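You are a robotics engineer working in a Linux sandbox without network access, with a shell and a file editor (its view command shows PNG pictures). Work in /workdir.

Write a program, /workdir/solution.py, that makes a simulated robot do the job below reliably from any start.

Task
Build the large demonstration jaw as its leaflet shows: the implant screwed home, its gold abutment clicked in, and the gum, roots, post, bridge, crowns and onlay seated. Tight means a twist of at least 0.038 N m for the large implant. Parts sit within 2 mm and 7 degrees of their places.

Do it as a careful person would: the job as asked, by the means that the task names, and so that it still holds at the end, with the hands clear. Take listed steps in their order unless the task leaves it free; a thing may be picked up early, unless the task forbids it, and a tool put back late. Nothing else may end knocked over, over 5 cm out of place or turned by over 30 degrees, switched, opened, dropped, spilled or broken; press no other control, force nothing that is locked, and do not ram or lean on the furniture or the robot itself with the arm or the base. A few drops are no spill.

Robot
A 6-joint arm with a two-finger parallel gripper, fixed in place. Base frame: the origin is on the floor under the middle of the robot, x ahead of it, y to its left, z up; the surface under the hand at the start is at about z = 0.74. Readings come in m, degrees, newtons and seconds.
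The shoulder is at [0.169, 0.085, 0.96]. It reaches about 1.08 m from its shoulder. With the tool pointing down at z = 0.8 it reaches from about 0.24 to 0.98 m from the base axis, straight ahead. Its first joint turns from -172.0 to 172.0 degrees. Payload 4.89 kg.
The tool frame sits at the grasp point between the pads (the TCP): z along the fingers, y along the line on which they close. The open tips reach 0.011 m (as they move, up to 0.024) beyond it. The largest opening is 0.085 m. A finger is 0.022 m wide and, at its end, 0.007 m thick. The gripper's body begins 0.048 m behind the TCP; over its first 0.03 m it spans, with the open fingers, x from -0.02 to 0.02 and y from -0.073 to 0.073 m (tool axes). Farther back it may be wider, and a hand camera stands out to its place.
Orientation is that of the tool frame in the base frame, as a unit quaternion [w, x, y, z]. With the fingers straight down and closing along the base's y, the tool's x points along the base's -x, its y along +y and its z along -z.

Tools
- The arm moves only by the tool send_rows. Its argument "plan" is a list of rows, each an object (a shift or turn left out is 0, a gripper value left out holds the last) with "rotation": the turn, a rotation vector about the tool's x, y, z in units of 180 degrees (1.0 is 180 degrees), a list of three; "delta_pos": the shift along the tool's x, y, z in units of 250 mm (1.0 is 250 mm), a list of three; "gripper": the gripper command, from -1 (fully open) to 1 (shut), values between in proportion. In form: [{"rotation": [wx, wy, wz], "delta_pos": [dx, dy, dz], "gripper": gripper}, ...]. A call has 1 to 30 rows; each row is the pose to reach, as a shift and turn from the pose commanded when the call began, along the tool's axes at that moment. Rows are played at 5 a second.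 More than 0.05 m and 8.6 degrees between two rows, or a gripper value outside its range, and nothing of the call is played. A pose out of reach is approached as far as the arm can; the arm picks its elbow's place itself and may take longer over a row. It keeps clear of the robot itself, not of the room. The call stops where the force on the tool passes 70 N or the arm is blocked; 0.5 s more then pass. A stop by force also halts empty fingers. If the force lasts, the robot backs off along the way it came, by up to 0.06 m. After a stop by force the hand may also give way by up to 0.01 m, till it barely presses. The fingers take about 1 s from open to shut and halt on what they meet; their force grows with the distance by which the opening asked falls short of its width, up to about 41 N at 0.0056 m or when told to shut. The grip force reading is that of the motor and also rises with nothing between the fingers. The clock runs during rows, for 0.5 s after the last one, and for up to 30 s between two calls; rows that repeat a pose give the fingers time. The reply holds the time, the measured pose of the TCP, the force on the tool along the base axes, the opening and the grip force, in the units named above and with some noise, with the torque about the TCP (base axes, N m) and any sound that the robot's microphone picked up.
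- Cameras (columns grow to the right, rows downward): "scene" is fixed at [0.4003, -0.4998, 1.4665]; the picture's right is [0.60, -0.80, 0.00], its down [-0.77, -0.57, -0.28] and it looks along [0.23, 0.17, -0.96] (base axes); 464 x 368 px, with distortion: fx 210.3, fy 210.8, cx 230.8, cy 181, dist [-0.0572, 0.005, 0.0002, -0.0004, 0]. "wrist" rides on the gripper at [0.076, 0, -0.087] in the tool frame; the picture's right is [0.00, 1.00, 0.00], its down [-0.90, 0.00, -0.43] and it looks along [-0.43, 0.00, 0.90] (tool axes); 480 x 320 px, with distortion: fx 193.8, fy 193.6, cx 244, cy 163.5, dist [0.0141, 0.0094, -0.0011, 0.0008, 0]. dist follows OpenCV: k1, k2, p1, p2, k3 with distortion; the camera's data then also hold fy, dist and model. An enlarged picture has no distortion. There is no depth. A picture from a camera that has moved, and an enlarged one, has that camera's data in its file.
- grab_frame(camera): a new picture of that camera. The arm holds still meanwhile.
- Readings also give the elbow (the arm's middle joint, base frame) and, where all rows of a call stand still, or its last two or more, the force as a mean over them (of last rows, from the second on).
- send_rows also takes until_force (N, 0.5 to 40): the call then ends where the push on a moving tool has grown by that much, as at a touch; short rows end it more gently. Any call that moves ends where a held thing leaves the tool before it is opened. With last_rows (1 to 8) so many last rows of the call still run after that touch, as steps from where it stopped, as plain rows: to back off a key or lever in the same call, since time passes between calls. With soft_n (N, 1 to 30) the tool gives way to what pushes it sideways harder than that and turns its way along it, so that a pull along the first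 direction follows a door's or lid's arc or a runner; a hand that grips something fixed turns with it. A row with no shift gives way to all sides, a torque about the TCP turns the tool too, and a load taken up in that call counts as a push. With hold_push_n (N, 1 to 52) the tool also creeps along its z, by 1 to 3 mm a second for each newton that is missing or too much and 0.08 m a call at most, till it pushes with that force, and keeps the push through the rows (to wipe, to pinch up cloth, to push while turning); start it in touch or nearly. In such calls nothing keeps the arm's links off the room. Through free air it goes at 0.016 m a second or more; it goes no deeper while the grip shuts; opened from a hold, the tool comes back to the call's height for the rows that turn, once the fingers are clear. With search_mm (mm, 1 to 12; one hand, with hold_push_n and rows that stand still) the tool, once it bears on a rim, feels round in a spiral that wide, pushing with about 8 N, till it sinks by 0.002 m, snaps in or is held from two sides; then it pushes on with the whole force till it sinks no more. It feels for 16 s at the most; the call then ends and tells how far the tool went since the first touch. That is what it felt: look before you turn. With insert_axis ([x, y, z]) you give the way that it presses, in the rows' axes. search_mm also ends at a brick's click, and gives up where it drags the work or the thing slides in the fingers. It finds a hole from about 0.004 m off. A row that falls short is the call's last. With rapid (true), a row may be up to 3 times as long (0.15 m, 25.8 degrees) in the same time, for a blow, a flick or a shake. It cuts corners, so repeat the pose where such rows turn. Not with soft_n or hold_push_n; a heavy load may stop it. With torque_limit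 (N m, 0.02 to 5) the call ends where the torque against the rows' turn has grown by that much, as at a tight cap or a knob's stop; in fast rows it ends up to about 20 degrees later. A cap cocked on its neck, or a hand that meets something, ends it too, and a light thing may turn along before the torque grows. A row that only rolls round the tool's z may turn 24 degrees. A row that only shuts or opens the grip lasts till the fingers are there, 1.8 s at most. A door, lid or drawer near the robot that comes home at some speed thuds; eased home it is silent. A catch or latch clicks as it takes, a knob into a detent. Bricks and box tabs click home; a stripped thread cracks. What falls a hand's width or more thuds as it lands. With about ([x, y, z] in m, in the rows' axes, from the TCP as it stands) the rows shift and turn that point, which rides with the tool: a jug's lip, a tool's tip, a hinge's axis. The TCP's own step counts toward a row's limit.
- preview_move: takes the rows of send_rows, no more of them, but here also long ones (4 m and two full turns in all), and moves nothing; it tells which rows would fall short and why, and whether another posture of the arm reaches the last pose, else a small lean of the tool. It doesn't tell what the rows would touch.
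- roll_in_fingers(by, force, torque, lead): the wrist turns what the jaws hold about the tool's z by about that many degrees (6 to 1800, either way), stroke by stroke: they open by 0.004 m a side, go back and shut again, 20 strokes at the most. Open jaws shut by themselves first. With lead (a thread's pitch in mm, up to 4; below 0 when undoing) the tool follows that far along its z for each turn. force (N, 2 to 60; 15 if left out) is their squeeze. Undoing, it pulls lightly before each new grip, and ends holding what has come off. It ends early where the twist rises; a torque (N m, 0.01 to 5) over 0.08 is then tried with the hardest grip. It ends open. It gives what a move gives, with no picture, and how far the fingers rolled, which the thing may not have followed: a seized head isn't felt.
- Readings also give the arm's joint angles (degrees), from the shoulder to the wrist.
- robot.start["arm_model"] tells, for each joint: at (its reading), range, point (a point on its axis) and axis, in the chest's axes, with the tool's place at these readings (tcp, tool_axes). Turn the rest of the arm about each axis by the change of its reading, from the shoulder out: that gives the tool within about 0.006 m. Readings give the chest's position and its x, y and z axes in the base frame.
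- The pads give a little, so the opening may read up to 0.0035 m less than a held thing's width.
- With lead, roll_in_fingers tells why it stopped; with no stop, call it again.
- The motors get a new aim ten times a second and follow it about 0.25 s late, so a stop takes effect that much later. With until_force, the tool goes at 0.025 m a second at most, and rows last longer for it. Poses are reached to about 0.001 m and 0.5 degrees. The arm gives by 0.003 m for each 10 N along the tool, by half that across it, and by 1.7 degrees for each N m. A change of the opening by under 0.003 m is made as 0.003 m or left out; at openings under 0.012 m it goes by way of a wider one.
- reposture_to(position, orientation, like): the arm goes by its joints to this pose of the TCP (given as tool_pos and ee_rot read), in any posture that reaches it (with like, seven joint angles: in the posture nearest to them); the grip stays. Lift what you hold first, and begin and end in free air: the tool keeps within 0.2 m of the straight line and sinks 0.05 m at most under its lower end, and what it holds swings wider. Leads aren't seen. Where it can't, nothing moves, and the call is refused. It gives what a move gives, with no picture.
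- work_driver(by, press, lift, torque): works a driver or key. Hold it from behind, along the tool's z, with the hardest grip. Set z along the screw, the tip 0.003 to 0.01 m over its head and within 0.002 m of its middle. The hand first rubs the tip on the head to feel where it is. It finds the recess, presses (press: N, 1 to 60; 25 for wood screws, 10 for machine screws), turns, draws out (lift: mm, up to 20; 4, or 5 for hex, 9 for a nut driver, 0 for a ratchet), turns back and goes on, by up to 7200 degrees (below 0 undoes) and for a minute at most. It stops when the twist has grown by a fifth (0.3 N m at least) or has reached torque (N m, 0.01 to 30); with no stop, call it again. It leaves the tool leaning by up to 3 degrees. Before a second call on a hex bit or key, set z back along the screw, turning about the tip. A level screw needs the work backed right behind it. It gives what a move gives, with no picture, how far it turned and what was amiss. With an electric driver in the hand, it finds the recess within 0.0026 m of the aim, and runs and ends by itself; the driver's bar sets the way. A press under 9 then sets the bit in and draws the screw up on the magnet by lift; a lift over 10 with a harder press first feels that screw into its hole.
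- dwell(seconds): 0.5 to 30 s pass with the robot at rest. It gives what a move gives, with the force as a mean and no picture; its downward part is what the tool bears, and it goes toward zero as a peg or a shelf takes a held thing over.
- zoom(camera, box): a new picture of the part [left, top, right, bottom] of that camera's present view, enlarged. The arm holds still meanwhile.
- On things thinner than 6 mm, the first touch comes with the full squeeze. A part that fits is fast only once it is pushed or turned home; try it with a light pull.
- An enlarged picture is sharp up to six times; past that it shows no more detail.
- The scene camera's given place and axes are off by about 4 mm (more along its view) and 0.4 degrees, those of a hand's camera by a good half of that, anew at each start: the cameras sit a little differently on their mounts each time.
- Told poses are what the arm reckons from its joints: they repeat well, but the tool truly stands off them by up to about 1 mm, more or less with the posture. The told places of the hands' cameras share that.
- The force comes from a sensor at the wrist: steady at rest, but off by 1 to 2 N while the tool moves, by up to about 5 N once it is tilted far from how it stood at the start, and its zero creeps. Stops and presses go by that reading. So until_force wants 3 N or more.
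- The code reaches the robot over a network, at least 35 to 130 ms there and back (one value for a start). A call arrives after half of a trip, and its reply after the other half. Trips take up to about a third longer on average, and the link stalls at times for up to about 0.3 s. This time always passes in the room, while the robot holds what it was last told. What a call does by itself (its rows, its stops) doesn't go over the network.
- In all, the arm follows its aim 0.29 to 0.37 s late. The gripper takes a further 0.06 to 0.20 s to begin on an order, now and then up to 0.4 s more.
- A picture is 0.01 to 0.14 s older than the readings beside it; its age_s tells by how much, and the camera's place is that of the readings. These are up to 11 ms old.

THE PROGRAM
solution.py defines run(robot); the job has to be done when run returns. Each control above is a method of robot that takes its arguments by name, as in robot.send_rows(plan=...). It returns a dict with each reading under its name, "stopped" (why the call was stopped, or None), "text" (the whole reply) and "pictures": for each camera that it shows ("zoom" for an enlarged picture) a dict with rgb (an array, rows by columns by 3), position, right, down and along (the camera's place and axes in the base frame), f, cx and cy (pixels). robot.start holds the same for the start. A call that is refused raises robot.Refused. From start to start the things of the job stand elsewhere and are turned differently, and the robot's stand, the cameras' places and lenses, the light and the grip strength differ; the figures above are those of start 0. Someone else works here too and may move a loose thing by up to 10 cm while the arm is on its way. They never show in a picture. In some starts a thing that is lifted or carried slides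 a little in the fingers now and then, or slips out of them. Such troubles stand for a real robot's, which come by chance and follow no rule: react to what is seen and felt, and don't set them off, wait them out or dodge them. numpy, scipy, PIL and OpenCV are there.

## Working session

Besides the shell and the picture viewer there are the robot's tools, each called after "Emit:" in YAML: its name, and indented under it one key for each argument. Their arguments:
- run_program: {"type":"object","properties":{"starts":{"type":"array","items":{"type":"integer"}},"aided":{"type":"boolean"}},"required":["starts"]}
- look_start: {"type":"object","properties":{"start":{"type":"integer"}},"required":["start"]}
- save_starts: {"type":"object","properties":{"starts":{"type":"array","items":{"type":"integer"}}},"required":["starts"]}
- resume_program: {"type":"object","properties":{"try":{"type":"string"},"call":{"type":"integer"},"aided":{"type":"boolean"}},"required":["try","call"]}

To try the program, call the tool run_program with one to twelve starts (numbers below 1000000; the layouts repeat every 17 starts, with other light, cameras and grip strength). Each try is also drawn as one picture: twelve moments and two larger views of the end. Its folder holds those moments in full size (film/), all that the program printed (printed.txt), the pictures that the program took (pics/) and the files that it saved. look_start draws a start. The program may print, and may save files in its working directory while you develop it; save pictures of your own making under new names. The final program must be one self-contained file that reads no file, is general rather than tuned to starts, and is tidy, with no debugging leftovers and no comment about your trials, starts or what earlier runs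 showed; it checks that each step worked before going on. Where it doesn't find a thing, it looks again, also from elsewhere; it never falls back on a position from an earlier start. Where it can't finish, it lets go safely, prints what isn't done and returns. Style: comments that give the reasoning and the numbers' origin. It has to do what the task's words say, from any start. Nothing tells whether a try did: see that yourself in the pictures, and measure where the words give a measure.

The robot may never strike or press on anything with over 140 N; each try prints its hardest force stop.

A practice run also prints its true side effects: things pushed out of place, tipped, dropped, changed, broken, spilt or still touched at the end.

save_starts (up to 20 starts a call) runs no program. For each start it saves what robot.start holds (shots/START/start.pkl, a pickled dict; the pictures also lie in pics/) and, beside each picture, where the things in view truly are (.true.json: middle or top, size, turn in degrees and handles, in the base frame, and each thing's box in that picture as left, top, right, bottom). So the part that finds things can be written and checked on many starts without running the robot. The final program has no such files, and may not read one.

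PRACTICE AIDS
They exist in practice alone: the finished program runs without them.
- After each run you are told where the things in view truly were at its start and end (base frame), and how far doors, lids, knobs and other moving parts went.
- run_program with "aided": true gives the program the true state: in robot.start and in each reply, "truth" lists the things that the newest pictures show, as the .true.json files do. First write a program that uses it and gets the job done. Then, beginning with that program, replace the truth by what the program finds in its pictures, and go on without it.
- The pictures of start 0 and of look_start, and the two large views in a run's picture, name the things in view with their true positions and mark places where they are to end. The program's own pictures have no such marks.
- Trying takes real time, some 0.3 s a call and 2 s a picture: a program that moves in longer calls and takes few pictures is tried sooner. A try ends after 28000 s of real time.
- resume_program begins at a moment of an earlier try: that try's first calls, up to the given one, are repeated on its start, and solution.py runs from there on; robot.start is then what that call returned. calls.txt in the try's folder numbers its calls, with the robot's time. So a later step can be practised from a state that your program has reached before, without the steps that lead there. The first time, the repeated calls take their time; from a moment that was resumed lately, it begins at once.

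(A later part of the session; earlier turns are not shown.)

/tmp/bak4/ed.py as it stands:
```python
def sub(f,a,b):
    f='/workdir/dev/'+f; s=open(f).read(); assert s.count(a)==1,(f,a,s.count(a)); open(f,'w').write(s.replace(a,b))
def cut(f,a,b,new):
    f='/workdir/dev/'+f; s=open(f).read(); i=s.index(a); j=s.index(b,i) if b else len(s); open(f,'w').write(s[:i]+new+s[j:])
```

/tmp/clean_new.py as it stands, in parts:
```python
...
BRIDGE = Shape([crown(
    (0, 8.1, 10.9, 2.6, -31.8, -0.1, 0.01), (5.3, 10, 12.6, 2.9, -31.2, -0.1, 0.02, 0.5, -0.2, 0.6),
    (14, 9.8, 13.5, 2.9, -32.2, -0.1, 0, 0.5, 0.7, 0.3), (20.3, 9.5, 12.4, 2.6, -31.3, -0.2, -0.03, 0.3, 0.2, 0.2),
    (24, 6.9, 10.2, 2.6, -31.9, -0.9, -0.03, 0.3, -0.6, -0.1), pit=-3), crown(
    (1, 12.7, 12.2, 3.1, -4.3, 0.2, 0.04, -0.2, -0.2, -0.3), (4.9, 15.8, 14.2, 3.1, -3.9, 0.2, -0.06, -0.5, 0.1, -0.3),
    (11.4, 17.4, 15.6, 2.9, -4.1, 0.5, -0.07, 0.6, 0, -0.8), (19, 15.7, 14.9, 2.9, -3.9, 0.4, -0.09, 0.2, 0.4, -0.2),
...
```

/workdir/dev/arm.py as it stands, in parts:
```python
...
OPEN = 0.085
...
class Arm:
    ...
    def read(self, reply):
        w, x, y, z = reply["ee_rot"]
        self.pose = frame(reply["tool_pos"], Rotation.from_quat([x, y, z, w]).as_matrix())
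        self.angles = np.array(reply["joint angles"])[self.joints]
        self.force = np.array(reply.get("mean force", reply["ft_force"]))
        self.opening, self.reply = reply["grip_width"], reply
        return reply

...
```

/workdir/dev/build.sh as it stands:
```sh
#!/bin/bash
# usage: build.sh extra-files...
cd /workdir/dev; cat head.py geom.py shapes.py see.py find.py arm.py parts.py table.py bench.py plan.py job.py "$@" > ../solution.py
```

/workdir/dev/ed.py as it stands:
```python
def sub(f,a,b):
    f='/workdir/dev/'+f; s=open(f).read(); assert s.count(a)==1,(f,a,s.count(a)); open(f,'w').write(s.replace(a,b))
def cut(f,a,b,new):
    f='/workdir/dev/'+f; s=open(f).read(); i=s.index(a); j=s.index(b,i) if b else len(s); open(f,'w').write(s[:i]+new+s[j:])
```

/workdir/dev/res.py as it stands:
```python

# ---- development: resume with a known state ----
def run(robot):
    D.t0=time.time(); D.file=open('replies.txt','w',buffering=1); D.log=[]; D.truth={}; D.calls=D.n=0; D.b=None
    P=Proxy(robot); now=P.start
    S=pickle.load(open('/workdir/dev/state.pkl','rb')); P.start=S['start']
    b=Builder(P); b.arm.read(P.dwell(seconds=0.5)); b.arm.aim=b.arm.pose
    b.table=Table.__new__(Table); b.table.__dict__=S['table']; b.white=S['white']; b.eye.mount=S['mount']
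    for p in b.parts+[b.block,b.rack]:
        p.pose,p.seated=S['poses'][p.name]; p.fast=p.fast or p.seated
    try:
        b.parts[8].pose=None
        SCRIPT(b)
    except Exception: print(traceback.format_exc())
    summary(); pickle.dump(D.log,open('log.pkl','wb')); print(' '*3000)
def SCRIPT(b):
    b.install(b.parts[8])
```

View /workdir/runs/053_start106/film.png

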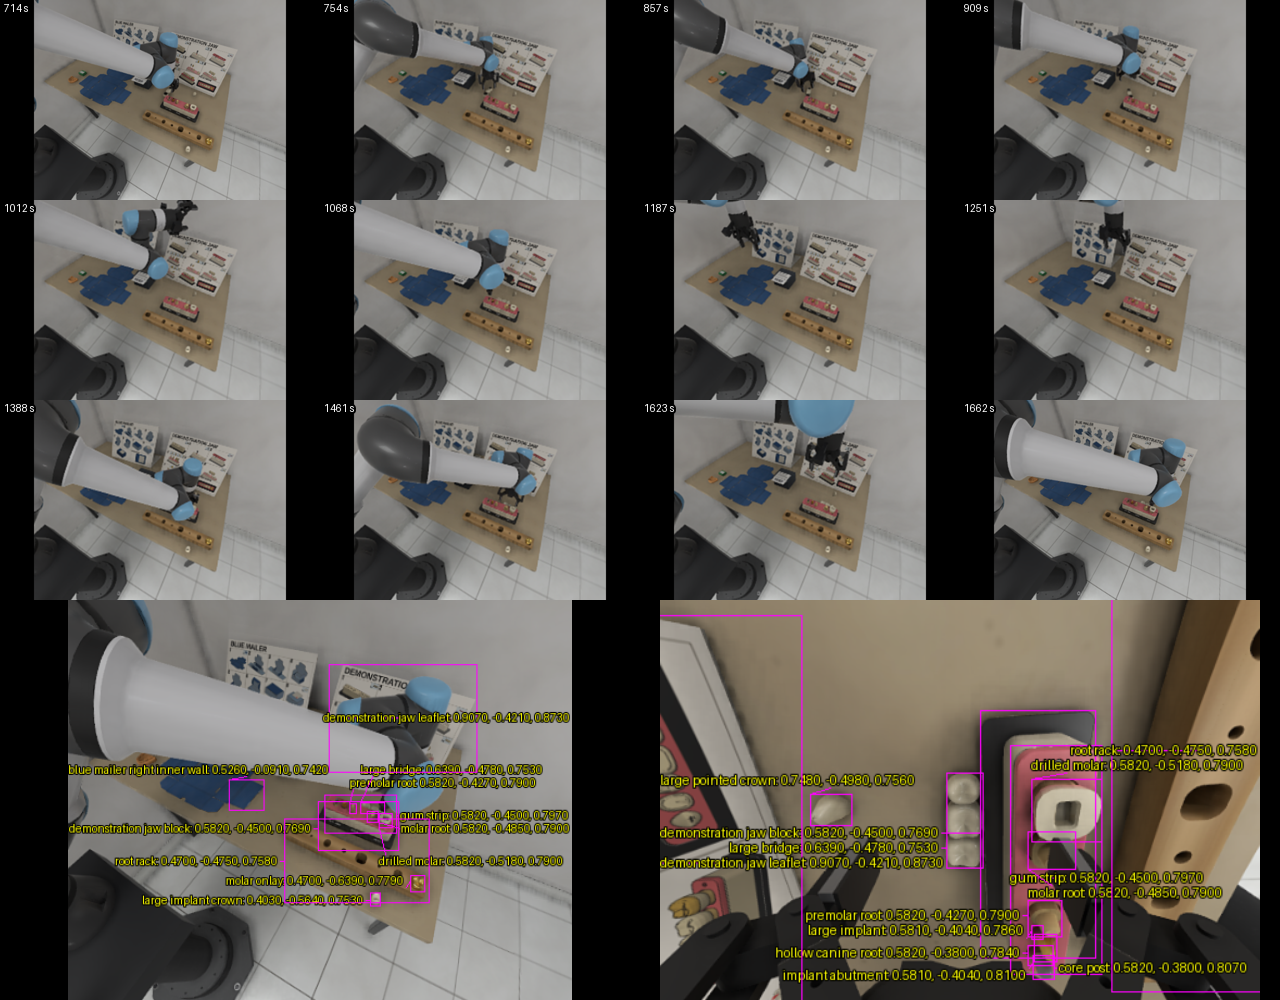

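```bash
cd /workdir; cut -c1-220 runs/047_start106/printed.txt | grep -v '^\s*$' | head -50; grep -n "set_opening" -A22 dev/arm.py | head -80; grep -n "BRIDGE" dev/*.py | grep -v "^dev/t_" | head -20
```

```text
survey 38 #1 mount [ 1.6  2.5 -0.5] level 740.50 []
 inspect bridge ['47/48', '28/29', '62/62', '27/28', '63/62', '28/28'] [-117.    84.2   14. ] err [0.5 1.6 2.5] yaw 0 tilt 176/176 call 44
  plan bridge (array([-28.8, 104.8,  21.9]), '113') 17s
  glance bridge ['69'] [-0.8 -1.  -0. ] 0.01
  hold 83.7 of 83.8 lean 28 call 49
  in hand ['42/40/42'] [0.5 0.3 0.1] [ 0.1 -1.  -0.6] err [1.  2.7 3.1] yaw -1 tilt 111/112
  lower True [-0.2  1.1  0.4] short 0.0 [-0.2 -0.2 -0.6] call 55
 inspect bridge ['43/62', '22/32', '63/63', '30/34', '53/57', '27/28'] [-17.4 103.8  16.3] err [1.8 0.4 1.8] yaw 0 tilt 100/101 call 63
  plan bridge (array([40.1, 77.2, 17.9]), '101') 3s
  glance bridge ['67'] [ 0.1  0.1 -0. ] 0.22
  hold 83.7 of 83.3 lean 0 call 68
  in hand ['38/39/51'] [-0.7  1.3  0.1] [-0.6 -0.1 -0.6] err [-0.3  1.4  2.4] yaw 0 tilt 100/100
  lower True [-0.   0.3 -0.5] short 0.0 [-1.2  0.4  1.2] call 74
 inspect bridge ['68/68', '33/35', '68/68', '32/35', '61/67', '34/37'] [41.  89.1 16. ] err [-0.7  1.5  1.5] yaw -0 tilt 100/100 call 82
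  plan bridge (array([-24.2, 104. ,   7.2]), '35') 2s
  glance bridge ['76'] [ 0.4 -0.2 -0. ] 0.03
  hold 84.0 of 83.5 lean 28 call 87
  in hand ['51/50/64'] [-0.6  1.1  0.1] [ 0.2 -0.   0.4] err [ 1.6  1.2 -0.3] yaw -1 tilt 35/35
  lower True [0.2 0.6 1. ] short 1.3 [-0.3 -0.6 -1.1] call 93
 inspect bridge ['12/14', '7/8', '62/64', '30/30', '57/64', '33/31'] [ -5.2 100.8  16.2] err [ 0.4 -0.7  1.7] yaw -0 tilt 81/80 call 101
  plan bridge (array([40.1, 77.2, 13.4]), '80') 3s
  glance bridge ['72'] [-0.2  0.   0. ] 0.27
  hold 37.5 of 24.8 lean 0 call 108
bridge: the fingers did not close on the bridge
survey 147 #2 mount [ 1.6  2.5 -0.5] level 740.50 []
 inspect bridge ['64/64', '29/30', '62/63', '30/32', '64/62', '32/31'] [-6.  99.1 17. ] err [-0.8  0.3  2.5] yaw -0 tilt 81/80 call 153
  plan bridge (array([ 9.9, 82.3, 13.6]), '80') 3s
  glance bridge ['66'] [0.8 1.4 0. ] 0.39
  hold 37.5 of 24.8 lean 0 call 160
bridge: the fingers did not close on the bridge
survey 198 #3 mount [ 1.6  2.5 -0.5] level 740.50 []
 inspect bridge ['59/61', '30/30', '60/61', '29/32', '63/62', '30/32'] [-7.4 99.6 16.4] err [-0.5  0.4  1.9] yaw 0 tilt 81/83 call 204
  plan bridge (array([13.6, 80.3, 14. ]), '83') 7s
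  glance bridge ['56'] [0.9 1.  0. ] 0.04
  hold 24.0 of 24.3 lean 0 call 210
  in hand ['33/31/46'] [ 0.2  0.7 -0.3] [-0.7  1.   1.6] err [-1.  -0.5  1.8] yaw -2 tilt 84/83
  lower True [-0.4  1.   0.4] short 0.0 [-1.2  1.1 -0.5] call 216
 inspect bridge ['45/50', '20/21', '57/65', '29/35', '63/65', '32/33'] [16.6 97.4 15.8] err [-0.5 -1.6  1.3] yaw 0 tilt 100/98 call 226
  plan bridge (array([-41.2, 124.1,   7.1]), '35') 7s
  glance bridge ['59'] [ 0.2  2.1 -0. ] 0.09
  hold 84.0 of 83.5 lean 28 call 231
  in hand ['50/49/63'] [-0.3  1.2  0.5] [0.3 2.2 0.2] err [-1.3 -0.8  0.1] yaw -1 tilt 37/37
  lower True [ 0.   0.5 -0.1] short 0.6 [-0.9  1.6  0.2] call 237
 inspect bridge ['24/22', '14/16', '75/77', '25/29', '59/76', '27/27'] [-42.4 125.2  13.4] err [0.2 0.5 0.9] yaw -1 tilt 0/1 call 245
  glance bridge ['79'] [ 0.5 -2.2 -0. ] 0.13
  hold 30.9 of 31.2 lean 0 call 251
  glance block ['67'] [ 1.3 -0.7  0. ] 0.10
  in hand ['52/53/64'] [-0.6  1.3 -0.1] [ 1.7  1.3 -0.5] err [ 1.9 -0.3 -0.6] yaw -0 tilt 5/2
  lower True [0.1 0.5 0.7] short 0.0 [-0.5  0.9  0.1] call 258
  sight block ['65'] [-0.2  0.   0. ]
160:    def set_opening(self, opening):
161-        self.play([self.aim] * 3, opening)
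dev/parts.py:108:            Part("bridge", BRIDGE, IVORY, (9.2, 67), (12, 8)),
dev/plan.py:47:    heights = np.linspace(bottom, top, 15 if part.shape is BRIDGE else 5)
dev/plan.py:49:    lines, scored = [line for line in lines if part.shape is not BRIDGE or not 0.1 < abs(line @ pose[:3, 0]) < 0.99], []
dev/shapes.py:50:BRIDGE = Shape([crown(
```

```bash
cd /workdir; diff <(cat dev/head.py dev/geom.py dev/shapes.py dev/see.py dev/find.py dev/arm.py dev/parts.py dev/table.py dev/bench.py dev/plan.py dev/job.py) dev/good_048.py.txt; sed -n 1,80p runs/053_start106/replies.txt | cut -c1-200 | head -5; grep -n "grip" runs/053_start106/replies.txt | head -3 | cut -c1-400
```

```text
1175c1175
<         """Where within the arm's reach (1 m) either camera suggests that the block is. The best guesses are those
---
>         """Where within the arm's reach (0.95 m) either camera suggests that the block is. The best guesses are those
1180c1180
<             blocks, *others = [find_bar(shape, [view], UP * TABLE, 1.0, 3 * MM) for shape in (BLOCK, RACK, GUM)]
---
>             blocks, *others = [find_bar(shape, [view], UP * TABLE, 0.95, 3 * MM) for shape in (BLOCK, RACK, GUM)]
1183c1183
<         return [pose for _, pose in sorted(scored, key=first, reverse=True) if np.linalg.norm(pose[:2, 3]) < 1.0]
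---
>         return [pose for _, pose in sorted(scored, key=first, reverse=True) if np.linalg.norm(pose[:2, 3]) < 0.95]
1231,1234c1231
<         point = place(self.block.pose, [0.006, 0, 0.052])
<         self.stand(point, UP * 0.1, pose[:3, :3] @ rot(UP, 180) @ DOWN)
<         R = self.arm.aim[:3, :3]  # if it has to lean, a corner of the tips (22 by 14 mm) touches first
<         top = frame(point + UP * (np.abs(R[2, :2]) @ [0.011, 0.007]) - R[:, 2] * tip_reach(0), R)
---
>         top = frame(place(self.block.pose, [0.006, 0, 0.052 + tip_reach(0)]), self.arm.aim[:3, :3])
1467c1464
< def pinches(part, pose, level, lines, leans, inside=0.0015):
---
> def pinches(part, pose, level, lines, leans):
1469c1466
<     touch it at least so far inside their faces, at points that are opposite to within the 20 degrees that their
---
>     touch it at least 1.5 mm inside their faces, at points that are opposite to within the 20 degrees that their
1472,1473c1469
<     bottom, top = max(cloud[:, 2].min(), level) + 0.0014, cloud[:, 2].max() - 0.004
<     heights = np.linspace(bottom, top, 15 if part.shape is BRIDGE else 5)
---
>     heights = np.linspace(max(cloud[:, 2].min(), level) + 0.0014, cloud[:, 2].max() - 0.004, 5)
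1485c1481
<                 touches = [(side * y > (side * between).max() - 0.0005) & (inset > inside) for side in (1, -1)]
---
>                 touches = [(side * y > (side * between).max() - 0.0005) & (inset > 0.0015) for side in (1, -1)]
1502,1506c1498,1501
<     openings = [passed + spare for spare in (0.013, 0.007) if passed + spare < OPEN]
<     # The bridge is as long as the fingers open. Its rounded ends hold only within 3 mm of that length.
<     if width > OPEN - 0.003 and passed < OPEN - 0.0006:
<         openings = [OPEN]
<     return [Grasp(inv(pose) @ frame(tips + R @ [0, centre, -tip_reach(width)], R), width, gap) for gap in openings]
---
>     # The bridge is as long as the fingers open. They can pass the tops of its rounded ends, which centre it.
>     openings = {min(passed + spare, OPEN) for spare in (0.013, 0.007) if passed < OPEN - 0.0008}
>     return [Grasp(inv(pose) @ frame(tips + R @ [0, centre, -tip_reach(width)], R), width, opening)
>             for opening in sorted(openings, reverse=True)]
1514,1515c1509,1510
<     closing across the jaw, where the fingers pass its neighbours. If it can't be taken so, it is first stood in the
<     rack or on the table, turned towards upright, or just carried to a better spot."""
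---
>     upright and closing across the jaw, where the fingers pass its neighbours. If it can't be taken so, it is first
>     stood in the rack or on the table, turned towards upright, or just carried to a better spot."""
1518,1519c1513
<         self.arm, self.table, self.block = bench.arm, bench.table, bench.block.pose
<         self.part, self.margin, self.lean = part, margin, lean
---
>         self.arm, self.table, self.part, self.block, self.lean = bench.arm, bench.table, part, bench.block.pose, lean
1526,1528d1519
<         # At the seat the tool is upright, unless that is out of reach: leaning by 24 degrees, it gets 70 mm farther.
<         upright = self.block @ part.seat @ frame(UP * (part.grip + 0.085), DOWN)
<         self.seat_lean = 25 if self.arm.solve(upright) is None else 2.5
1582c1573
<                 if (angle_between(T[:3, 2], -UP) < self.seat_lean and abs(T[:3, 1] @ self.block[:3, 1]) > 0.999
---
>                 if (T[2, 2] < -0.999 and abs(T[:3, 1] @ self.block[:3, 1]) > 0.999
1631,1633c1622,1623
<         lines, level = [rot(UP, yaw_of(pose) + turn) @ EX for turn in range(0, 360, 15)], self.table.level
<         inside = 0.003 if self.margin else 0.0015  # a pinch by the pads' very edges may squeeze it out: that comes last
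<         holds = chain(grasps(part, pose, level), pinches(part, pose, level, lines, range(-30, 31, 10), inside))
---
>         lines = [rot(UP, yaw_of(pose) + turn) @ EX for turn in range(0, 360, 15)]
>         holds = chain(grasps(part, pose, self.table.level), pinches(part, pose, self.table.level, lines, (0, 20, -20)))
1828,1831c1818
<         room = OPEN - self.arm.opening
<         self.arm.set_opening(self.arm.opening + min(room, 0.01))
<         if room < 0.004:  # leaning pads that rose now would rub past its widest part and roll it over
<             self.arm.feel(self.arm.aim @ frame(-UP * 0.015))
---
>         self.arm.set_opening(min(self.arm.opening + 0.01, OPEN))
1 dwell 0 {'seconds': 0.5} [ 880.1 -296.2 1184.2] F [0.5, -1.5, -0.3] M [-0.03, -0.13, 0.25] w 85.2 
2 send_rows 2 {} [ 880.2 -296.4 1204. ] F [0.3, -1.4, -0.3] M [-0.02, -0.12, 0.26] w 85.2 
3 send_rows 30 {} [ 555.7  -68.9 1075.1] F [-0.9, 0.0, -0.2] M [-0.02, -0.12, 0.01] w 85.2 
4 send_rows 9 {} [ 469.8   -7.6 1040.7] F [-1.3, 0.0, 0.2] M [0.0, -0.15, -0.02] w 85.2 
7 send_rows 7 {} [ 469.7 -228.6 1040.9] F [-1.6, 0.3, -0.6] M [-0.05, -0.2, -0.03] w 85.2 
```

```bash
cd /workdir; awk '($1>=49 && $1<=56) || ($1>=147 && $1<=153) || ($1>=246 && $1<=253)' runs/053_start106/replies.txt | cut -c1-230; grep -n "MOVED" -B8 -A3 dev/dbg.py | cut -c1-220; sed -n 25,62p dev/shapes.py; grep -h -A6 '"large bridge"' shots/0/pics/*scene*.true.json 2>/dev/null | head -20
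```

```text
49 send_rows 2 {'until_force': 4} [ 660.1 -451.8  825.9] F [-1.5, 0.4, -0.7] M [-0.03, -0.13, -0.01] w 85.2 
50 send_rows 16 {'until_force': 4} [ 660.1 -452.1  769.9] F [-1.4, 0.8, -0.1] M [-0.09, -0.13, 0.01] w 85.2 
51 send_rows 3 {} [ 661.5 -452.1  775. ] F [0.0, 1.0, 10.7] M [0.06, -0.11, -0.1] w 75.9 
52 send_rows 3 {} [ 661.6 -452.5  775.1] F [-1.2, 0.5, -0.3] M [-0.05, -0.11, -0.03] w 84.9 
53 send_rows 3 {} [ 659.9 -451.7  825.6] F [-1.2, -0.1, -1.1] M [0.0, -0.05, -0.05] w 84.9 
54 send_rows 24 {} [ 453.1   39.2 1040.5] F [-1.0, 0.2, -0.6] M [-0.02, -0.14, -0.02] w 84.9 
147 send_rows 2 {'until_force': 4} [ 657.4 -448.1  825.7] F [-0.9, 0.9, -0.3] M [-0.11, -0.06, 0.01] w 84.9 
148 send_rows 15 {'until_force': 4} [ 656.8 -448.7  770.4] F [-1.1, 1.3, -0.3] M [-0.16, -0.09, 0.03] w 84.9 
149 send_rows 3 {} [ 658.8 -449.   775.4] F [0.6, 1.6, 10.1] M [0.02, -0.01, 0.0] w 75.9 
150 send_rows 3 {} [ 659.6 -449.6  778.7] F [-0.5, 0.9, -0.4] M [-0.11, 0.0, 0.0] w 84.9 
151 send_rows 3 {} [ 657.4 -448.4  825.8] F [-0.8, 1.4, -0.9] M [-0.18, -0.01, 0.03] w 84.9 
152 send_rows 15 {} [ 512.9  -32.7 1040.1] F [-0.9, 0.9, -0.5] M [-0.14, -0.12, -0.03] w 84.9 
247 send_rows 2 {'until_force': 4} [ 662.8 -457.   825. ] F [-1.0, 0.9, -0.5] M [-0.17, -0.15, -0.01] w 85.2 
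248 send_rows 16 {'until_force': 4} [ 663.  -456.9  765.7] F [-0.8, 1.2, 0.1] M [-0.2, -0.12, -0.02] w 85.2 
249 send_rows 3 {} [ 663.3 -456.6  766.7] F [2.1, 1.8, 1.5] M [-0.19, 0.17, -0.05] w 26.4 stopped in row 1: the held thing left th
250 send_rows 3 {} [ 663.3 -456.6  766.8] F [-0.3, 0.9, -0.6] M [-0.13, -0.04, -0.02] w 85.2 
251 send_rows 3 {} [ 663.4 -456.8  824.9] F [-0.4, 1.0, -1.0] M [-0.17, -0.07, -0.04] w 85.2 
252 send_rows 16 {} [ 406.3  -20.3 1039.7] F [-0.3, 0.7, 0.1] M [-0.12, -0.03, -0.01] w 85.2 
5-np.set_printoptions(precision=1, suppress=True, linewidth=200)
6-NAMES={'implant':'large implant','gum':'gum strip','canine root':'hollow canine root','post':'core post','abutment':'implant abutment','bridge':'large bridge','pointed crown':'large pointed crown','implant crown':'larg
7-class D: truth={}; calls=0; n=0; b=None; ctx=''; t=0
8-class Proxy:
9-    def __init__(s,r): s.r=r; s.start=r.start; s.Refused=r.Refused; s.note(r.start)
10-    def note(s,r):
11-        for t in r.get('truth') or []:
12-            o=D.truth.get(t['name'])
13:            if o and np.linalg.norm(np.subtract(o['centre'],t['centre']))>.012 and not (D.b and D.b.held and NAMES.get(D.b.held.name,D.b.held.name)==t['name']) and t['name']!=getattr(D,'last',None): print('   ## MOVED
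14-            D.truth[t['name']]=t
15-    def __getattr__(s,n):
16-        def f(**k):
RACK = Shape([loft((0, 188, 26, 4), (35.6, 188, 26, 4))],
             loft((35.6, 14, 14.8, 10.6, -164.5), (35.6, 9.1, 11.6, 8.9, -70.5), (35.6, 6, 6, None, -23.5),
                  (35.6, 14, 14.8, 10.6, 23.5), (35.6, 10, 12.6, 9.8, 117.5),
                  (35.6, 2.9, 2.9, None, -117.5), (35.6, 3.8, 3.8, None, 70.5), (35.6, 8, 5.5, 2.5, 164.5)))
GUM = Shape([loft((0, 98.6, 22.6, 9.8), (8.4, 98.6, 22.6, 9.8), (9.3, 97.6, 21.6, 8.8))],
            sockets(9.3) + loft((9.3, 8.45, 8.45, None, -45.9), (9.3, 2.9, 2.9, None, -89), (9.3, 2.9, 2.9, None, 91)),
            smooth=[0])
IMPLANT = Shape([loft((0, 3.05, 3.05), (3.1, 5.4, 5.4), (28.1, 5.4, 5.4)), loft((28.1, 7.45, 7.45), (43, 7.45, 7.45))],
                loft((43, 4.2, 4.2)))
CANINE = Shape([loft((0, 2.7, 5.3, 1.6), (9.8, 4.7, 7.2, 4.5), (31, 7.35, 9.85, 7), (46, 7.35, 9.85, 7.2))],
               loft((46, 3.4, 3.4)))
PREMOLAR = Shape([loft((0, 3.7, 5.9, 2.2), (8.8, 5.8, 8, 5.5), (30.5, 8.5, 10.85, 7.5), (46, 8.5, 10.85, 8.4)),
                  loft((46, 5.5, 7.5), (57.3, 4.5, 6.1), (59.2, 3.2, 4.5))])
MOLAR_BODY = loft((0, 7.6, 8.3, 3.5), (10.6, 10.1, 10.9, 8), (30.4, 12.3, 13.1, 9.3), (46, 12.2, 13.1, 9))
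MOLAR = Shape([MOLAR_BODY, loft((46, 8.2, 9.8), (57, 6.7, 8.2), (59.3, 4.8, 6.9))])
DRILLED = Shape([MOLAR_BODY, [tooth_ring(46, 12.3, 13.7, 2.95, 0, -0.3, 0.06),
                              tooth_ring(51.4, 14.6, 15.2, 2.95, 0, -0.1, 0.06),
                              tooth_ring(59.1, 15.4, 16.4, 2.95, 0, -0.3, 0.07)]], loft((59.1, 8.4, 6.4, 3.1)))
POST = Shape([loft((0, 1.7, 1.7), (1, 2.3, 2.3), (13, 2.3, 2.3)), loft((13, 4.7, 6.7), (23.7, 4, 5.7), (26.4, 2.9, 4))])
ABUTMENT = Shape([loft((0, 2.5, 2.5), (1, 3.2, 3.2), (8, 3.2, 3.2)), loft((8, 7.55, 7.55), (8.7, 7.55, 7.55)),
                  loft((8.7, 5.7, 5.7), (19.2, 4.9, 4.9), (22.1, 3.4, 3.4))])
ONLAY = Shape([loft((0, 6.5, 4, 2), (7, 7, 4.5, 2)), crown(
    (7, 15.1, 16.3, 3.1, 0.1, 0.1, 0.08), (10.7, 15, 16.1, 2.8, -0.2, 0, 0.06, 0, -0.3, -0.9),
    (13.9, 13.1, 15.4, 2.9, 0.6, -0.5, 0.13, 0.6, -0.7, -1.4),
    (18.3, 9.8, 12.7, 3.2, -0.5, 0.2, 0.05, 0.9, 1.2, -1.6), pit=-3)], smooth=[1])
BRIDGE = Shape([crown(
    (0, 8.1, 10.9, 2.6, -31.8, -0.1, 0.01), (5.3, 10, 12.6, 2.9, -31.2, -0.1, 0.02, 0.5, -0.2, 0.6),
    (14, 9.8, 13.5, 2.9, -32.2, -0.1, 0, 0.5, 0.7, 0.3), (20.3, 9.5, 12.4, 2.6, -31.3, -0.2, -0.03, 0.3, 0.2, 0.2),
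    (24, 6.9, 10.2, 2.6, -31.9, -0.9, -0.03, 0.3, -0.6, -0.1), pit=-3), crown(
    (1, 12.7, 12.2, 3.1, -4.3, 0.2, 0.04, -0.2, -0.2, -0.3), (4.9, 15.8, 14.2, 3.1, -3.9, 0.2, -0.06, -0.5, 0.1, -0.3),
    (11.4, 17.4, 15.6, 2.9, -4.1, 0.5, -0.07, 0.6, 0, -0.8), (19, 15.7, 14.9, 2.9, -3.9, 0.4, -0.09, 0.2, 0.4, -0.2),
    (22.9, 12.1, 11.9, 3.3, -4.5, 0.1, -0.03, 0.4, 0.2, -0.4), pit=-3), crown(
    (0, 13.2, 13.1, 2.7, 26.5, 0.1, 0.08), (4.3, 15, 15.1, 3.1, 26.6, 0.3, 0.07, 0.4, 0.2, -0.3),
    (13, 16.1, 16.5, 3.1, 26.5, 0.2, 0.07, -0.1, 0.9, 0.3), (18.9, 14.9, 15.7, 2.7, 26.8, 0, 0.11, 0.1, -0.2, -1),
    (22.2, 12.6, 12.2, 3.6, 26.7, -0.4, 0.13, 0.3, -1.1, -0.4), pit=-3)], smooth=[0, 1, 2],
    under=loft((0, 5.9, 7.9, None, -31.3), (0, 8.6, 10.2, None, 26.3)))
POINTED = Shape([crown(
    (0, 7.2, 11.1, 2.25, -0.1, 1.6, -0.09), (5, 8.4, 12.5, 2.3, 0.1, 1, -0.06, -0.5, 0.4, 0.5),
{"time_s": 0.0, "things": [{"name": "demonstration jaw block", "centre": [0.522, -0.601, 0.769], "size": [0.224, 0.08, 0.059], "yaw": -91.0, "tilt": 0, "foot_top_z": [0.74, 0.799], "box": [242, 198, 308, 259]}, {"name": "gum strip", "centre": [0.614, -0.592, 0.745], "size": [0.198, 0.046, 0.009], "yaw": -87.0, "tilt": 0, "foot_top_z": [0.74, 0.749], "box": [261, 185, 314, 225]}, {"name": "hollow canine root", "centre": [0.581, -0.458, 0.763], "size": [0.014, 0.019, 0.046], "yaw": -16.0, "tilt": 0, "foot_top_z": [0.74, 0.786], "box": [248, 184, 255, 191]}, {"name": "premolar root", "centre": [0.69, -0.775, 0.769], "size": [0.017, 0.021, 0.059], "yaw": 6.0, "tilt": 0, "foot_top_z": [0.74, 0.799], "box": [340, 214, 352, 221]}, {"name": "molar root", "centre": [0.728, -0.554, 0.769], "size": [0.024, 0.026, 0.059], "yaw": 118.0, "tilt": 0, "foot_top_z": [0.74, 0.799], "box": [293, 166, 303, 176]}, {"name":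 "drilled molar", "centre": [0.506, -0.79, 0.769], "size": [0.03, 0.032, 0.059], "yaw": -71.0, "tilt": 0, "foot_top_z": [0.74, 0.799], "box": [316, 263, 332, 275]}, {"name": "core post", "centre": [0.421, -0.457, 0.776], "size": [0.01, 0.014, 0.026], "yaw": -91.0, "tilt": 0, "foot_top_z": [0.763, 0.789]}, {"name": "molar onlay", "centre": [0.417, -0.739, 0.779], "size": [0.031, 0.033, 0.02], "yaw": -91.0, "tilt": 0, "foot_top_z": [0.769, 0.789], "box": [289, 276, 301, 288]}, {"name": "large bridge", "centre": [0.591, -0.385, 0.753], "size": [0.085, 0.033, 0.026], "yaw": 136.0, "tilt": 0, "foot_top_z": [0.74, 0.766], "box": [224, 169, 247, 181]}, {"name": "large pointed crown", "centre": [0.344, -0.424, 0.756], "size": [0.022, 0.025, 0.031], "yaw": 177.0, "tilt": 0, "foot_top_z": [0.74, 0.771], "box": [197, 235, 204, 242]}, {"name": "large implant crown", "centre": [0.561, -0.764, 0.753], "size": [0.022, 0.027, 0.026], "yaw": 100.0, "tilt": 0, "foot_top_z": [0.74, 0.766], "box": [318, 243, 326, 253]}, {"name": "large implant", "centre": [0.348, -0.487, 0.747], "size": [0.015, 0.015, 0.043], "yaw": -14.0, "tilt": 84, "foot_top_z": [0.737, 0.757], "box": [210, 247, 223, 252]}, {"name": "implant abutment", "centre": [0.418, -0.645, 0.779], "size": [0.015, 0.015, 0.022], "yaw": -91.0, "tilt": 0, "foot_top_z": [0.768, 0.79]}, {"name": "blue mailer right front ear", "centre": [0.393, -0.116, 0.741], "handles": [[0.397, -0.137, 0.741]], "moves": "turns", "axis": [-1.0, 0.0, 0.0], "pivot": [0.391, -0.09, 0.741], "now": -0.0, "shut_open": [90.0, 0.0], "box": [135, 165, 154, 182]}, {"name": "blue mailer right inner wall", "centre": [0.48, -0.187, 0.741], "handles": [[0.48, -0.207, 0.741]], "moves": "turns", "axis": [-1.0, 0.0, 0.0], "pivot": [0.48, -0.158, 0.741], "now": 0.0, "shut_open":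 [90.0, 0.0], "box": [159, 152, 190, 183]}, {"name": "blue mailer right wall top", "centre": [0.48, -0.155, 0.741], "moves": "turns", "axis": [-1.0, 0.0, 0.0], "pivot": [0.48, -0.151, 0.741], "now": 0.0, "shut_open": [90.0, 0.0], "box": [157, 151, 178, 175]}]}
```

```bash
cd /workdir; cat dev/arm.py; ls runs/053_start106; ls runs/053_start106/pics | head -30
```

```text
class Trouble(Exception):
    """A step did not work; the message says which."""


DOWN = np.diag([-1.0, 1.0, -1.0])  # fingers straight down, closing along the base's y
OPEN = 0.085
BALL = np.array([rot(UP, turn) @ rot(EY, slope) @ EX for turn in range(0, 360, 30) for slope in (0, 25, 50, 75)])


def tip_reach(opening):
    """How far the fingertips stand beyond the TCP: they swing on 57 mm links, from 11 mm when open to 24."""
    return np.sqrt(0.05715 ** 2 - (opening / 2 - 0.00587) ** 2) - 0.03285


def outward(point):
    return unit(point * [1, 1, 0])


class Arm:
    """Motion and kinematics. Rows count from the commanded pose, which isn't told, so it is tracked as aim."""

    def __init__(self, robot):
        self.robot = robot
        start, model = robot.start, robot.start["arm_model"]
        self.joints = [i for i, axis in enumerate(model["axis"]) if any(axis)]
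        chest = frame(start["chest position"], np.array(start["chest axes"]).T)
        self.rest, self.limits = np.array(model["at"])[self.joints], np.array(model["range"])[self.joints]
        self.pivots = place(chest, np.array(model["point"])[self.joints])
        self.axes = np.array([unit(chest[:3, :3] @ model["axis"][i]) for i in self.joints])
        self.tool = chest @ frame(model["tcp"], Rotation.from_matrix(np.array(model["tool_axes"]).T).as_matrix())
        self.read(start)
        self.aim = self.pose

    def read(self, reply):
        w, x, y, z = reply["ee_rot"]
        self.pose = frame(reply["tool_pos"], Rotation.from_quat([x, y, z, w]).as_matrix())
        self.angles = np.array(reply["joint angles"])[self.joints]
        self.force = np.array(reply.get("mean force", reply["ft_force"]))
        self.opening, self.reply = reply["grip_width"], reply
        return reply

    def forward(self, angles):
        """The tool's pose, and a point on each joint's axis and that axis."""
        turns = Rotation.from_rotvec(self.axes * np.radians(angles - self.rest)[:, None]).as_matrix()
        T, pivots, axes = np.eye(4), [], []
        for turn, pivot, axis in zip(turns, self.pivots, self.axes):
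            pivots.append(place(T, pivot))
            axes.append(T[:3, :3] @ axis)
            T = T @ frame(pivot - turn @ pivot, turn)
        return T @ self.tool, np.array(pivots), np.array(axes)

    def solve(self, T, near=None):
        """Joint angles for a tool pose in the elbow-up posture, or None. The elbow stays 12 degrees from
        straight, the wrist 20 from its singularity and the last joint 6 from its stops."""
        if near is None:
            bearing = np.degrees(np.arctan2(T[1, 3] - self.pivots[0, 1], T[0, 3] - self.pivots[0, 0]))
            near = [bearing - 12, 35, 85, 120, 90, wrap(bearing - 12 - yaw_of(T[:3, :3] @ DOWN))]
        q = np.array(near, float)
        for _ in range(30):
            now, pivots, axes = self.forward(q)
            error = np.r_[T[:3, 3] - now[:3, 3], 0.3 * turn_of(T[:3, :3] @ now[:3, :3].T)]
            if np.linalg.norm(error) < 3e-4:
                q[5] = wrap(q[5])
                inside = np.all((q > self.limits[:, 0] + 6) & (q < self.limits[:, 1] - 6))
                return q if inside and 20 < q[4] < 160 else None
            J = np.vstack([np.cross(axes, now[:3, 3] - pivots).T, 0.3 * axes.T])
            step = np.degrees(np.linalg.solve(J.T @ J + 1e-4 * np.eye(6), J.T @ error))
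            q += step * min(1, 25 / np.abs(step).max())
            q[2] = max(q[2], 12)
        return None

    def links(self, angles):
        """Points around the wrist and the end of the forearm, taken as balls of 65 mm radius. The forearm lies
        to one side along the axis of the fourth joint."""
        _, pivots, axes = self.forward(angles)
        along = unit(pivots[2] - pivots[3])
        centres = [pivots[4]] + [pivots[3] + side * axes[3] + back * along
                                 for side in (-0.1, 0, 0.1) for back in (0, 0.1)]
        return (np.array(centres)[:, None] + 0.065 * BALL).reshape(-1, 3)

    def play(self, poses, opening=None, **options):
        """Send these tool poses as rows, 30 to a call. Returns why it stopped, or None."""
        for done in range(0, len(poses), 30):
            batch, plan = poses[done:done + 30], []
            for pose in batch:
                step = inv(self.aim) @ pose
                plan.append({"delta_pos": (step[:3, 3] / 0.25).tolist(), "rotation": (turn_of(step) / np.pi).tolist()})
                if opening is not None:
                    plan[-1]["gripper"] = float(np.clip(1 - 2 * opening / OPEN, -1, 1))
            before = self.force
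            reply = self.read(self.robot.send_rows(plan=plan, **options))
            if reply["stopped"] or "hold_push_n" in options:
                self.aim = self.pose
                return reply["stopped"]
            # The arm lands anywhere within about 0.6 mm and 0.35 degrees of its aim, so a reading
            # corrects the aim only in part, and not at all while a load bends the arm.
            self.aim = batch[-1]
            if max(np.linalg.norm(self.force), np.linalg.norm(before)) < 4:
                if np.linalg.norm((self.pose - self.aim)[:3, 3]) > 0.006:
                    self.aim = self.pose
                    return "it fell short"
                self.aim = between(self.aim, self.pose, 0.25)
        return None

    def line(self, T, step=0.04, rest=0, opening=None, **options):
        """Straight to T in rows of at most this step, then as many rows at rest."""
        count = max(np.linalg.norm(T[:3, 3] - self.aim[:3, 3]) / step, angle_of(inv(self.aim) @ T) / 8, 1)
        count = int(np.ceil(count))
        poses = [between(self.aim, T, k / count) for k in range(1, count + 1)]
        return self.play(poses + [T] * rest, opening, **options)

    def crossing(self, T, level):
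        """Poses from over the tool to over T, at this level or higher. The tool turns as it would on a move by
        joints, which keeps the last joint within its stops, and is drawn in where it would be out of reach."""
        goal = self.solve(T)
        if goal is None:
            raise Trouble("a pose is out of reach")
        start, end = [np.r_[pose[:2, 3], max(pose[2, 3], level)] for pose in (self.aim, T)]
        count = int(np.ceil(max(np.linalg.norm(end - start) / 0.04, np.abs(goal - self.angles).max() / 7, 1)))
        poses = []
        for share in np.linspace(0, 1, count + 1):
            angles = self.angles + (goal - self.angles) * share
            R = {0: self.aim, 1: T}.get(share, self.forward(angles)[0])[:3, :3]
            pose = frame(start + (end - start) * share, R)
            drawn = (shifted(pose, -by * outward(pose[:3, 3])) for by in np.arange(0, 0.1, 0.01))
            poses.append(next((near for near in drawn if self.solve(near, angles) is not None), pose))
        return poses

    def follow(self, corners, opening=None):
        """Through free air by these poses, in rows within the limit of 0.05 m and 8.6 degrees."""
        poses = []
        for a, b in zip([self.aim] + corners, corners):
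            count = int(np.ceil(max(np.linalg.norm(b[:3, 3] - a[:3, 3]) / 0.045, angle_of(inv(a) @ b) / 8.3) - 1e-3))
            poses += [between(a, b, k / count) for k in range(1, count + 1)]
        stopped = self.play(poses + corners[-1:], opening)
        if stopped:
            raise Trouble(f"the arm was stopped on its way ({stopped})")

    def feel(self, T, force=4, step=0.004):
        """Slowly straight to T. Returns whether something is in the way. The force reads a few newtons off while the
        tool moves, so a stop over 3.5 mm from the end counts only if a second go gets no farther."""
        stop = None
        while self.line(T, step, rest=1, until_force=force):
            here = self.pose[:3, 3]
            if np.linalg.norm(here - T[:3, 3]) < 0.0035 or (stop is not None and np.linalg.norm(here - stop) < 0.0007):
                return True
            stop = here
        return False

    def relax(self):
        """Take the load off: the arm gives by 0.3 mm a newton, so its aim may lie far from where it is."""
        for _ in range(3):
            if np.linalg.norm(self.force) > 3:
                self.line(shifted(self.aim, self.force * [0.5, 0.5, 1] * 0.0003), rest=2)
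        if np.linalg.norm(self.force) < 4:
            self.aim = self.pose

    def set_opening(self, opening):
        self.play([self.aim] * 3, opening)
calls.txt
film
film.png
log.pkl
noplan8.pkl
noplan9.pkl
pics
printed.txt
replies.txt
solution.py
sweep1.pkl
sweep2.pkl
sweep3.pkl
sweep4.pkl
sweep5.pkl
sweep6.pkl
sweep7.pkl
sweep8.pkl
sweep9.pkl
v001_inspect_bridge.jpg
v002_glance_bridge.jpg
v003_inspect_bridge.jpg
v004_glance_bridge.jpg
v005_inspect_bridge.jpg
v006_glance_bridge.jpg
v007_inspect_bridge.jpg
v008_glance_bridge.jpg
v009_inspect_bridge.jpg
v010_glance_bridge.jpg
v011_inspect_bridge.jpg
v012_glance_bridge.jpg
v013_inspect_bridge.jpg
v014_glance_bridge.jpg
v015_inspect_bridge.jpg
v016_inspect_bridge.jpg
1001_zoom.json
1001_zoom.png
1002_zoom.json
1002_zoom.png
1005_zoom.json
1005_zoom.png
1006_zoom.json
1006_zoom.png
1008_zoom.json
1008_zoom.png
1009_zoom.json
1009_zoom.png
1011_zoom.json
1011_zoom.png
1012_zoom.json
1012_zoom.png
1014_zoom.json
1014_zoom.png
1015_zoom.json
1015_zoom.png
1017_zoom.json
1017_zoom.png
1018_zoom.json
1018_zoom.png
1020_zoom.json
1020_zoom.png
1021_zoom.json
1021_zoom.png
1023_zoom.json
1023_zoom.png
```

```bash
cd /workdir/dev; export OMP_NUM_THREADS=1 OPENBLAS_NUM_THREADS=1; cat t_b5.py; cat t_b3.py; cat > /tmp/e.py <<'E'
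exec(open('/workdir/dev/ed.py').read())
sub('plan.py',"""    # The bridge is as long as the fingers open. Its rounded ends hold only within 3 mm of that length.
    if width > OPEN - 0.003 and passed < OPEN - 0.0006:
""","""    # The fingers just pass the bridge's length. Its rounded ends hold only within 1 mm of that; higher up, pads slide.
    if OPEN - 0.0012 < width and passed < OPEN:
""")
E
python /tmp/e.py; ./build.sh; cd /workdir; python - <<'E'
import numpy as np, solution as S
c=S.BRIDGE.cloud
for z in range(0,26,2):
    m=c[:,2]>z/1000; print(z, round(np.ptp(c[m,0])*1000,2), end=' | ')
print()
for y in range(-16,16,2):
    m=c[:,1]>y/1000; print(y, round(np.ptp(c[m,0])*1000,2), end=' | ')
E
```

```text
exec(open('/workdir/dev/t_rests.py').read().split("if __name__")[0])
b,p=load('045_start106',3,106)
ways=[p.shape.grounded(p.shape.settled(rot(EX,a))) for a in (78,-78,180)]+[p.shape.grounded(rot(EX,a)) for a in (108,-108)]
for rest in ways:
    p.pose=b.block.pose@frame([-.1,.1,0],rot(UP,int(sys.argv[1])))@rest
    m=next_move(b,p); print('%.0f %s'%(tilt_of(rest),np.sign(rest[2,1])),m and '%.1f'%(m[0].width*1000),chain_(b,p),flush=True)
exec(open('/workdir/dev/t_rests.py').read().split("if __name__")[0])
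for a in sys.argv[1:]:
    f,n=a.split(':'); b,p=load(f,int(n),int(f.split('start')[1])); print(a,p.name,'%.0f'%tilt_of(p.pose),(place(inv(b.block.pose),p.middle)*1000).round(),'%.0f'%wrap(yaw_of(p.pose)-yaw_of(b.block.pose)),'rack',(place(inv(b.block.pose),b.rack.middle)*1000).round(),chain_(b,p),flush=True)
0 84.8 | 2 84.8 | 4 84.8 | 6 84.8 | 8 84.8 | 10 84.8 | 12 84.8 | 14 84.69 | 16 84.03 | 18 83.13 | 20 81.28 | 22 78.59 | 24 11.41 | 
-16 84.8 | -14 84.8 | -12 84.8 | -10 84.8 | -8 84.8 | -6 84.8 | -4 84.8 | -2 84.8 | 0 84.76 | 2 84.76 | 4 84.24 | 6 84.23 | 8 82.98 | 10 81.57 | 12 78.04 | 14 54.23 | 
```

```bash
cd /workdir/dev; ./build.sh dbg.py res.py
```

```text
(no output)
```

Emit:
resume_program:
  try: "045_start106"
  call: 541
  aided: true

```text
start 106: the program ran to its end; ended at 1154 s after 90 calls; force stops 0; side effects: none; picture: runs/054_start106/film.png
truly, at the start (base frame, m): demonstration jaw block middle [0.597, -0.449, 0.769], turned -92.0 degrees; gum strip middle [0.685, -0.475, 0.745], turned -90.0 degrees; hollow canine root middle [0.416, -0.665, 0.763], turned 166.0 degrees; premolar root middle [0.516, -0.501, 0.769], turned -154.0 degrees; molar root middle [0.478, -0.249, 0.769], turned -123.0 degrees; drilled molar middle [0.705, -0.293, 0.769], turned 179.0 degrees; core post middle [0.47, -0.358, 0.776], turned -90.0 degrees; molar onlay middle [0.47, -0.639, 0.779], turned -90.0 degrees; large bridge middle [0.58, -0.273, 0.753], turned 177.0 degrees; large pointed crown middle [0.748, -0.498, 0.756], turned 60.0 degrees; large implant crown middle [0.403, -0.564, 0.753], turned -81.0 degrees; large implant middle [0.551, -0.201, 0.747], turned 115.0 degrees; implant abutment middle [0.47, -0.546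, 0.779], turned -90.0 degrees; address label middle [0.672, -0.145, 0.815], turned -90.0 degrees; blue mailer right wall top middle [0.53, -0.055, 0.741], turned to 0.0 degrees (shut 90.0, open 0.0); blue mailer right inner wall middle [0.53, -0.087, 0.741], turned to 0.0 degrees (shut 90.0, open 0.0)
truly, at the end (base frame, m): demonstration jaw block middle [0.594, -0.449, 0.769], turned -90.0 degrees; gum strip middle [0.594, -0.449, 0.797], turned -90.0 degrees; hollow canine root middle [0.594, -0.379, 0.784], turned -90.0 degrees; premolar root middle [0.594, -0.427, 0.79], turned -90.0 degrees; drilled molar middle [0.594, -0.518, 0.79], turned -91.0 degrees; core post middle [0.595, -0.379, 0.807], turned -90.0 degrees; molar onlay middle [0.47, -0.639, 0.779], turned -90.0 degrees; large bridge middle [0.594, -0.458, 0.82], turned -89.0 degrees; large pointed crown middle [0.748, -0.498, 0.756], turned 60.0 degrees; large implant crown middle [0.403, -0.564, 0.753], turned -81.0 degrees; large implant middle [0.594, -0.403, 0.786], turned 92.0 degrees; implant abutment middle [0.594, -0.403, 0.81], turned -90.0 degrees; root rack middle [0.47, -0.475, 0.758], turned -90.0 degrees; demonstration jaw leaflet middle [0.907, -0.421, 0.873], turned -95.0 degrees; label feeder middle [0.706, -0.145, 0.777], turned -90.0 degrees; blue mailer right inner wall middle [0.526, -0.091, 0.742], turned to 0.1 degrees (shut 90.0, open 0.0)
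truly, parts that move: blue mailer right wall top turns from 90 (shut) to 0 (open) degrees: 0 at the start, -0.1 to 0 on the way, -0.1 at the end; blue mailer right inner wall turns from 90 (shut) to 0 (open) degrees: 0 at the start, 0 to 0.1 on the way, 0.1 at the end; blue mailer right outer wall turns from 90 (shut) to 0 (open) degrees: -0 at the start, -0 to -0 on the way, -0 at the end; blue mailer right back ear turns from 90 (shut) to 0 (open) degrees: 0 at the start, 0 to 0 on the way, 0 at the end; blue mailer right front ear turns from 90 (shut) to 0 (open) degrees: 0 at the start, 0 to 0 on the way, 0 at the end; blue mailer front wall turns from 90 (shut) to 0 (open) degrees: 0 at the start, 0 to 0 on the way, 0 at the end; blue mailer right lid wing turns from 90 (shut) to 0 (open) degrees: 0 at the start, 0 to 0 on the way, 0 at the end; blue mailer back wall turns from 90 (shut) to 0 (open) degrees: -0 at the start, -0 to -0 on the way, -0 at the end
```

```bash
cd /workdir; d=$(ls -d runs/*_start106 | tail -1); echo $d; cut -c1-220 $d/printed.txt | grep -v '^\s*$' | head -60; awk '($1>=48 && $1<=64)' $d/replies.txt | cut -c1-200
```

```text
runs/054_start106
survey 39 #1 mount [ 1.6  2.5 -0.5] level 740.50 []
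 inspect bridge ['72/72', '23/24'] [ 2.7 60.4 12.9] err [-1.4 -0.6  0.4] yaw -0 tilt 0/0 call 45
  plan bridge (array([-10.2, 103.8,   0. ]), '0') 0s
  glance bridge ['78'] [ 1.1 -1.   0. ] 0.14
  hold 84.9 of 84.8 lean 0 call 52
  in hand ['36/39/54'] [-1.2  1.1 -0.3] [ 0.6 -0.3 -2.5] err [ 0.2  0.8 -0.4] yaw 1 tilt 3/1
  lower True [-0.2 -0.1  1.7] short 0.0 [-1.2  0.5  0.8] call 59
 inspect bridge ['73/73', '23/22'] [ -9.4 105.5  13.2] err [1.7 0.5 0.7] yaw -1 tilt 0/1 call 68
  glance bridge ['78'] [ 0.  -0.2 -0. ] 0.02
  hold 30.9 of 31.2 lean 1 call 74
  glance block ['67'] [ 1.6 -0.4  0. ] 0.02
  in hand ['54/54/66'] [-0.4  1.2  0.5] [0.3 0.4 0.3] err [1.2 0.6 0. ] yaw -0 tilt 1/1
  lower True [-0.  -0.6  0.4] short 0.0 [-1.1  1.2  0.6] call 81
  sight block ['64'] [-0.3 -0.2  0. ]
 inspect bridge ['67/68', '26/25'] seat [-0.  -0.3  0.5] 0.4 err [ 1.7 -0.1  0.4] yaw -1 tilt 0/0 call 90
== bridge True call 90 t 1154 real 122
END implant [-0.1  0.  -0. ] -178.0 0
END gum [ 0.   0.  -0.2] 0.0 0
END canine root [ 0.   0.  -0.5] 0.0 0
END premolar root [ 0.1  0.  -1.1] 0.0 0
END molar root [-0.5  1.  -1.2] -179.0 0
END drilled molar [ 0.1  0.3 -1.1] -1.0 0
END post [ 0.   1.  -0.7] 0.0 0
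END abutment [-0.1  0.  -1.5] 0.0 0
END bridge [-0.6 -0.2  0.1] 1.0 0
END pointed crown [118.9 153.  -67.3] 150.0 0
END implant crown [ 160.9 -191.2  -68.5] 9.0 0
END onlay [ 121.  -124.1  -44.8] 0.0 0
49 send_rows 3 {'until_force': 4} [ 655.5 -451.6  816.4] F [-1.1, 0.2, -0.1] M [-0.04, -0.12, -0.02] w 85.2 
50 send_rows 17 {'until_force': 4} [ 656.  -451.5  763.2] F [-1.0, 0.9, -0.2] M [-0.13, -0.12, -0.03] w 85.2 stopped in row 17: the force on the tool
51 send_rows 3 {'until_force': 4} [ 656.  -451.7  756.4] F [-1.0, 0.4, 0.0] M [-0.07, -0.11, -0.02] w 85.2 
52 send_rows 3 {} [ 656.  -451.7  756.9] F [-1.5, 0.4, 1.6] M [-0.08, -0.13, -0.02] w 84.9 
53 send_rows 17 {'until_force': 5} [ 655.9 -451.9  816. ] F [-0.9, 0.5, -1.1] M [-0.08, -0.09, -0.04] w 84.9 
54 send_rows 2 {} [ 655.7 -451.6  833.7] F [-1.1, 0.4, -1.1] M [-0.07, -0.13, -0.03] w 84.9 
55 send_rows 28 {} [ 697.8 -438.3  833.8] F [-0.8, 0.9, -0.9] M [-0.15, -0.09, -0.02] w 84.9 
57 send_rows 6 {'until_force': 4} [ 697.  -438.9  813.8] F [-1.3, 0.5, -0.2] M [-0.09, -0.18, -0.02] w 84.9 
58 send_rows 16 {'until_force': 4} [ 696.7 -439.2  757.8] F [-0.9, 0.3, 0.7] M [-0.07, -0.12, -0.01] w 84.9 stopped in row 16: the force on the tool
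59 send_rows 2 {'until_force': 4} [ 696.7 -439.   757.8] F [-1.2, 0.5, 0.8] M [-0.08, -0.15, -0.01] w 84.9 stopped in row 2: the force on the tool 
60 send_rows 3 {} [ 696.7 -439.   757.8] F [-1.1, 0.5, 0.2] M [-0.1, -0.13, -0.01] w 85.2 
61 send_rows 5 {'until_force': 4} [ 696.8 -438.8  773.2] F [-1.1, 0.8, -0.8] M [-0.12, -0.12, -0.03] w 85.2 
62 send_rows 3 {} [ 697.4 -439.2  824.1] F [-1.1, 0.4, -0.5] M [-0.07, -0.13, -0.02] w 85.2 
63 send_rows 16 {} [ 698.4 -513.9  823.1] F [-1.0, 0.5, 0.0] M [-0.09, -0.1, 0.0] w 85.2 
```

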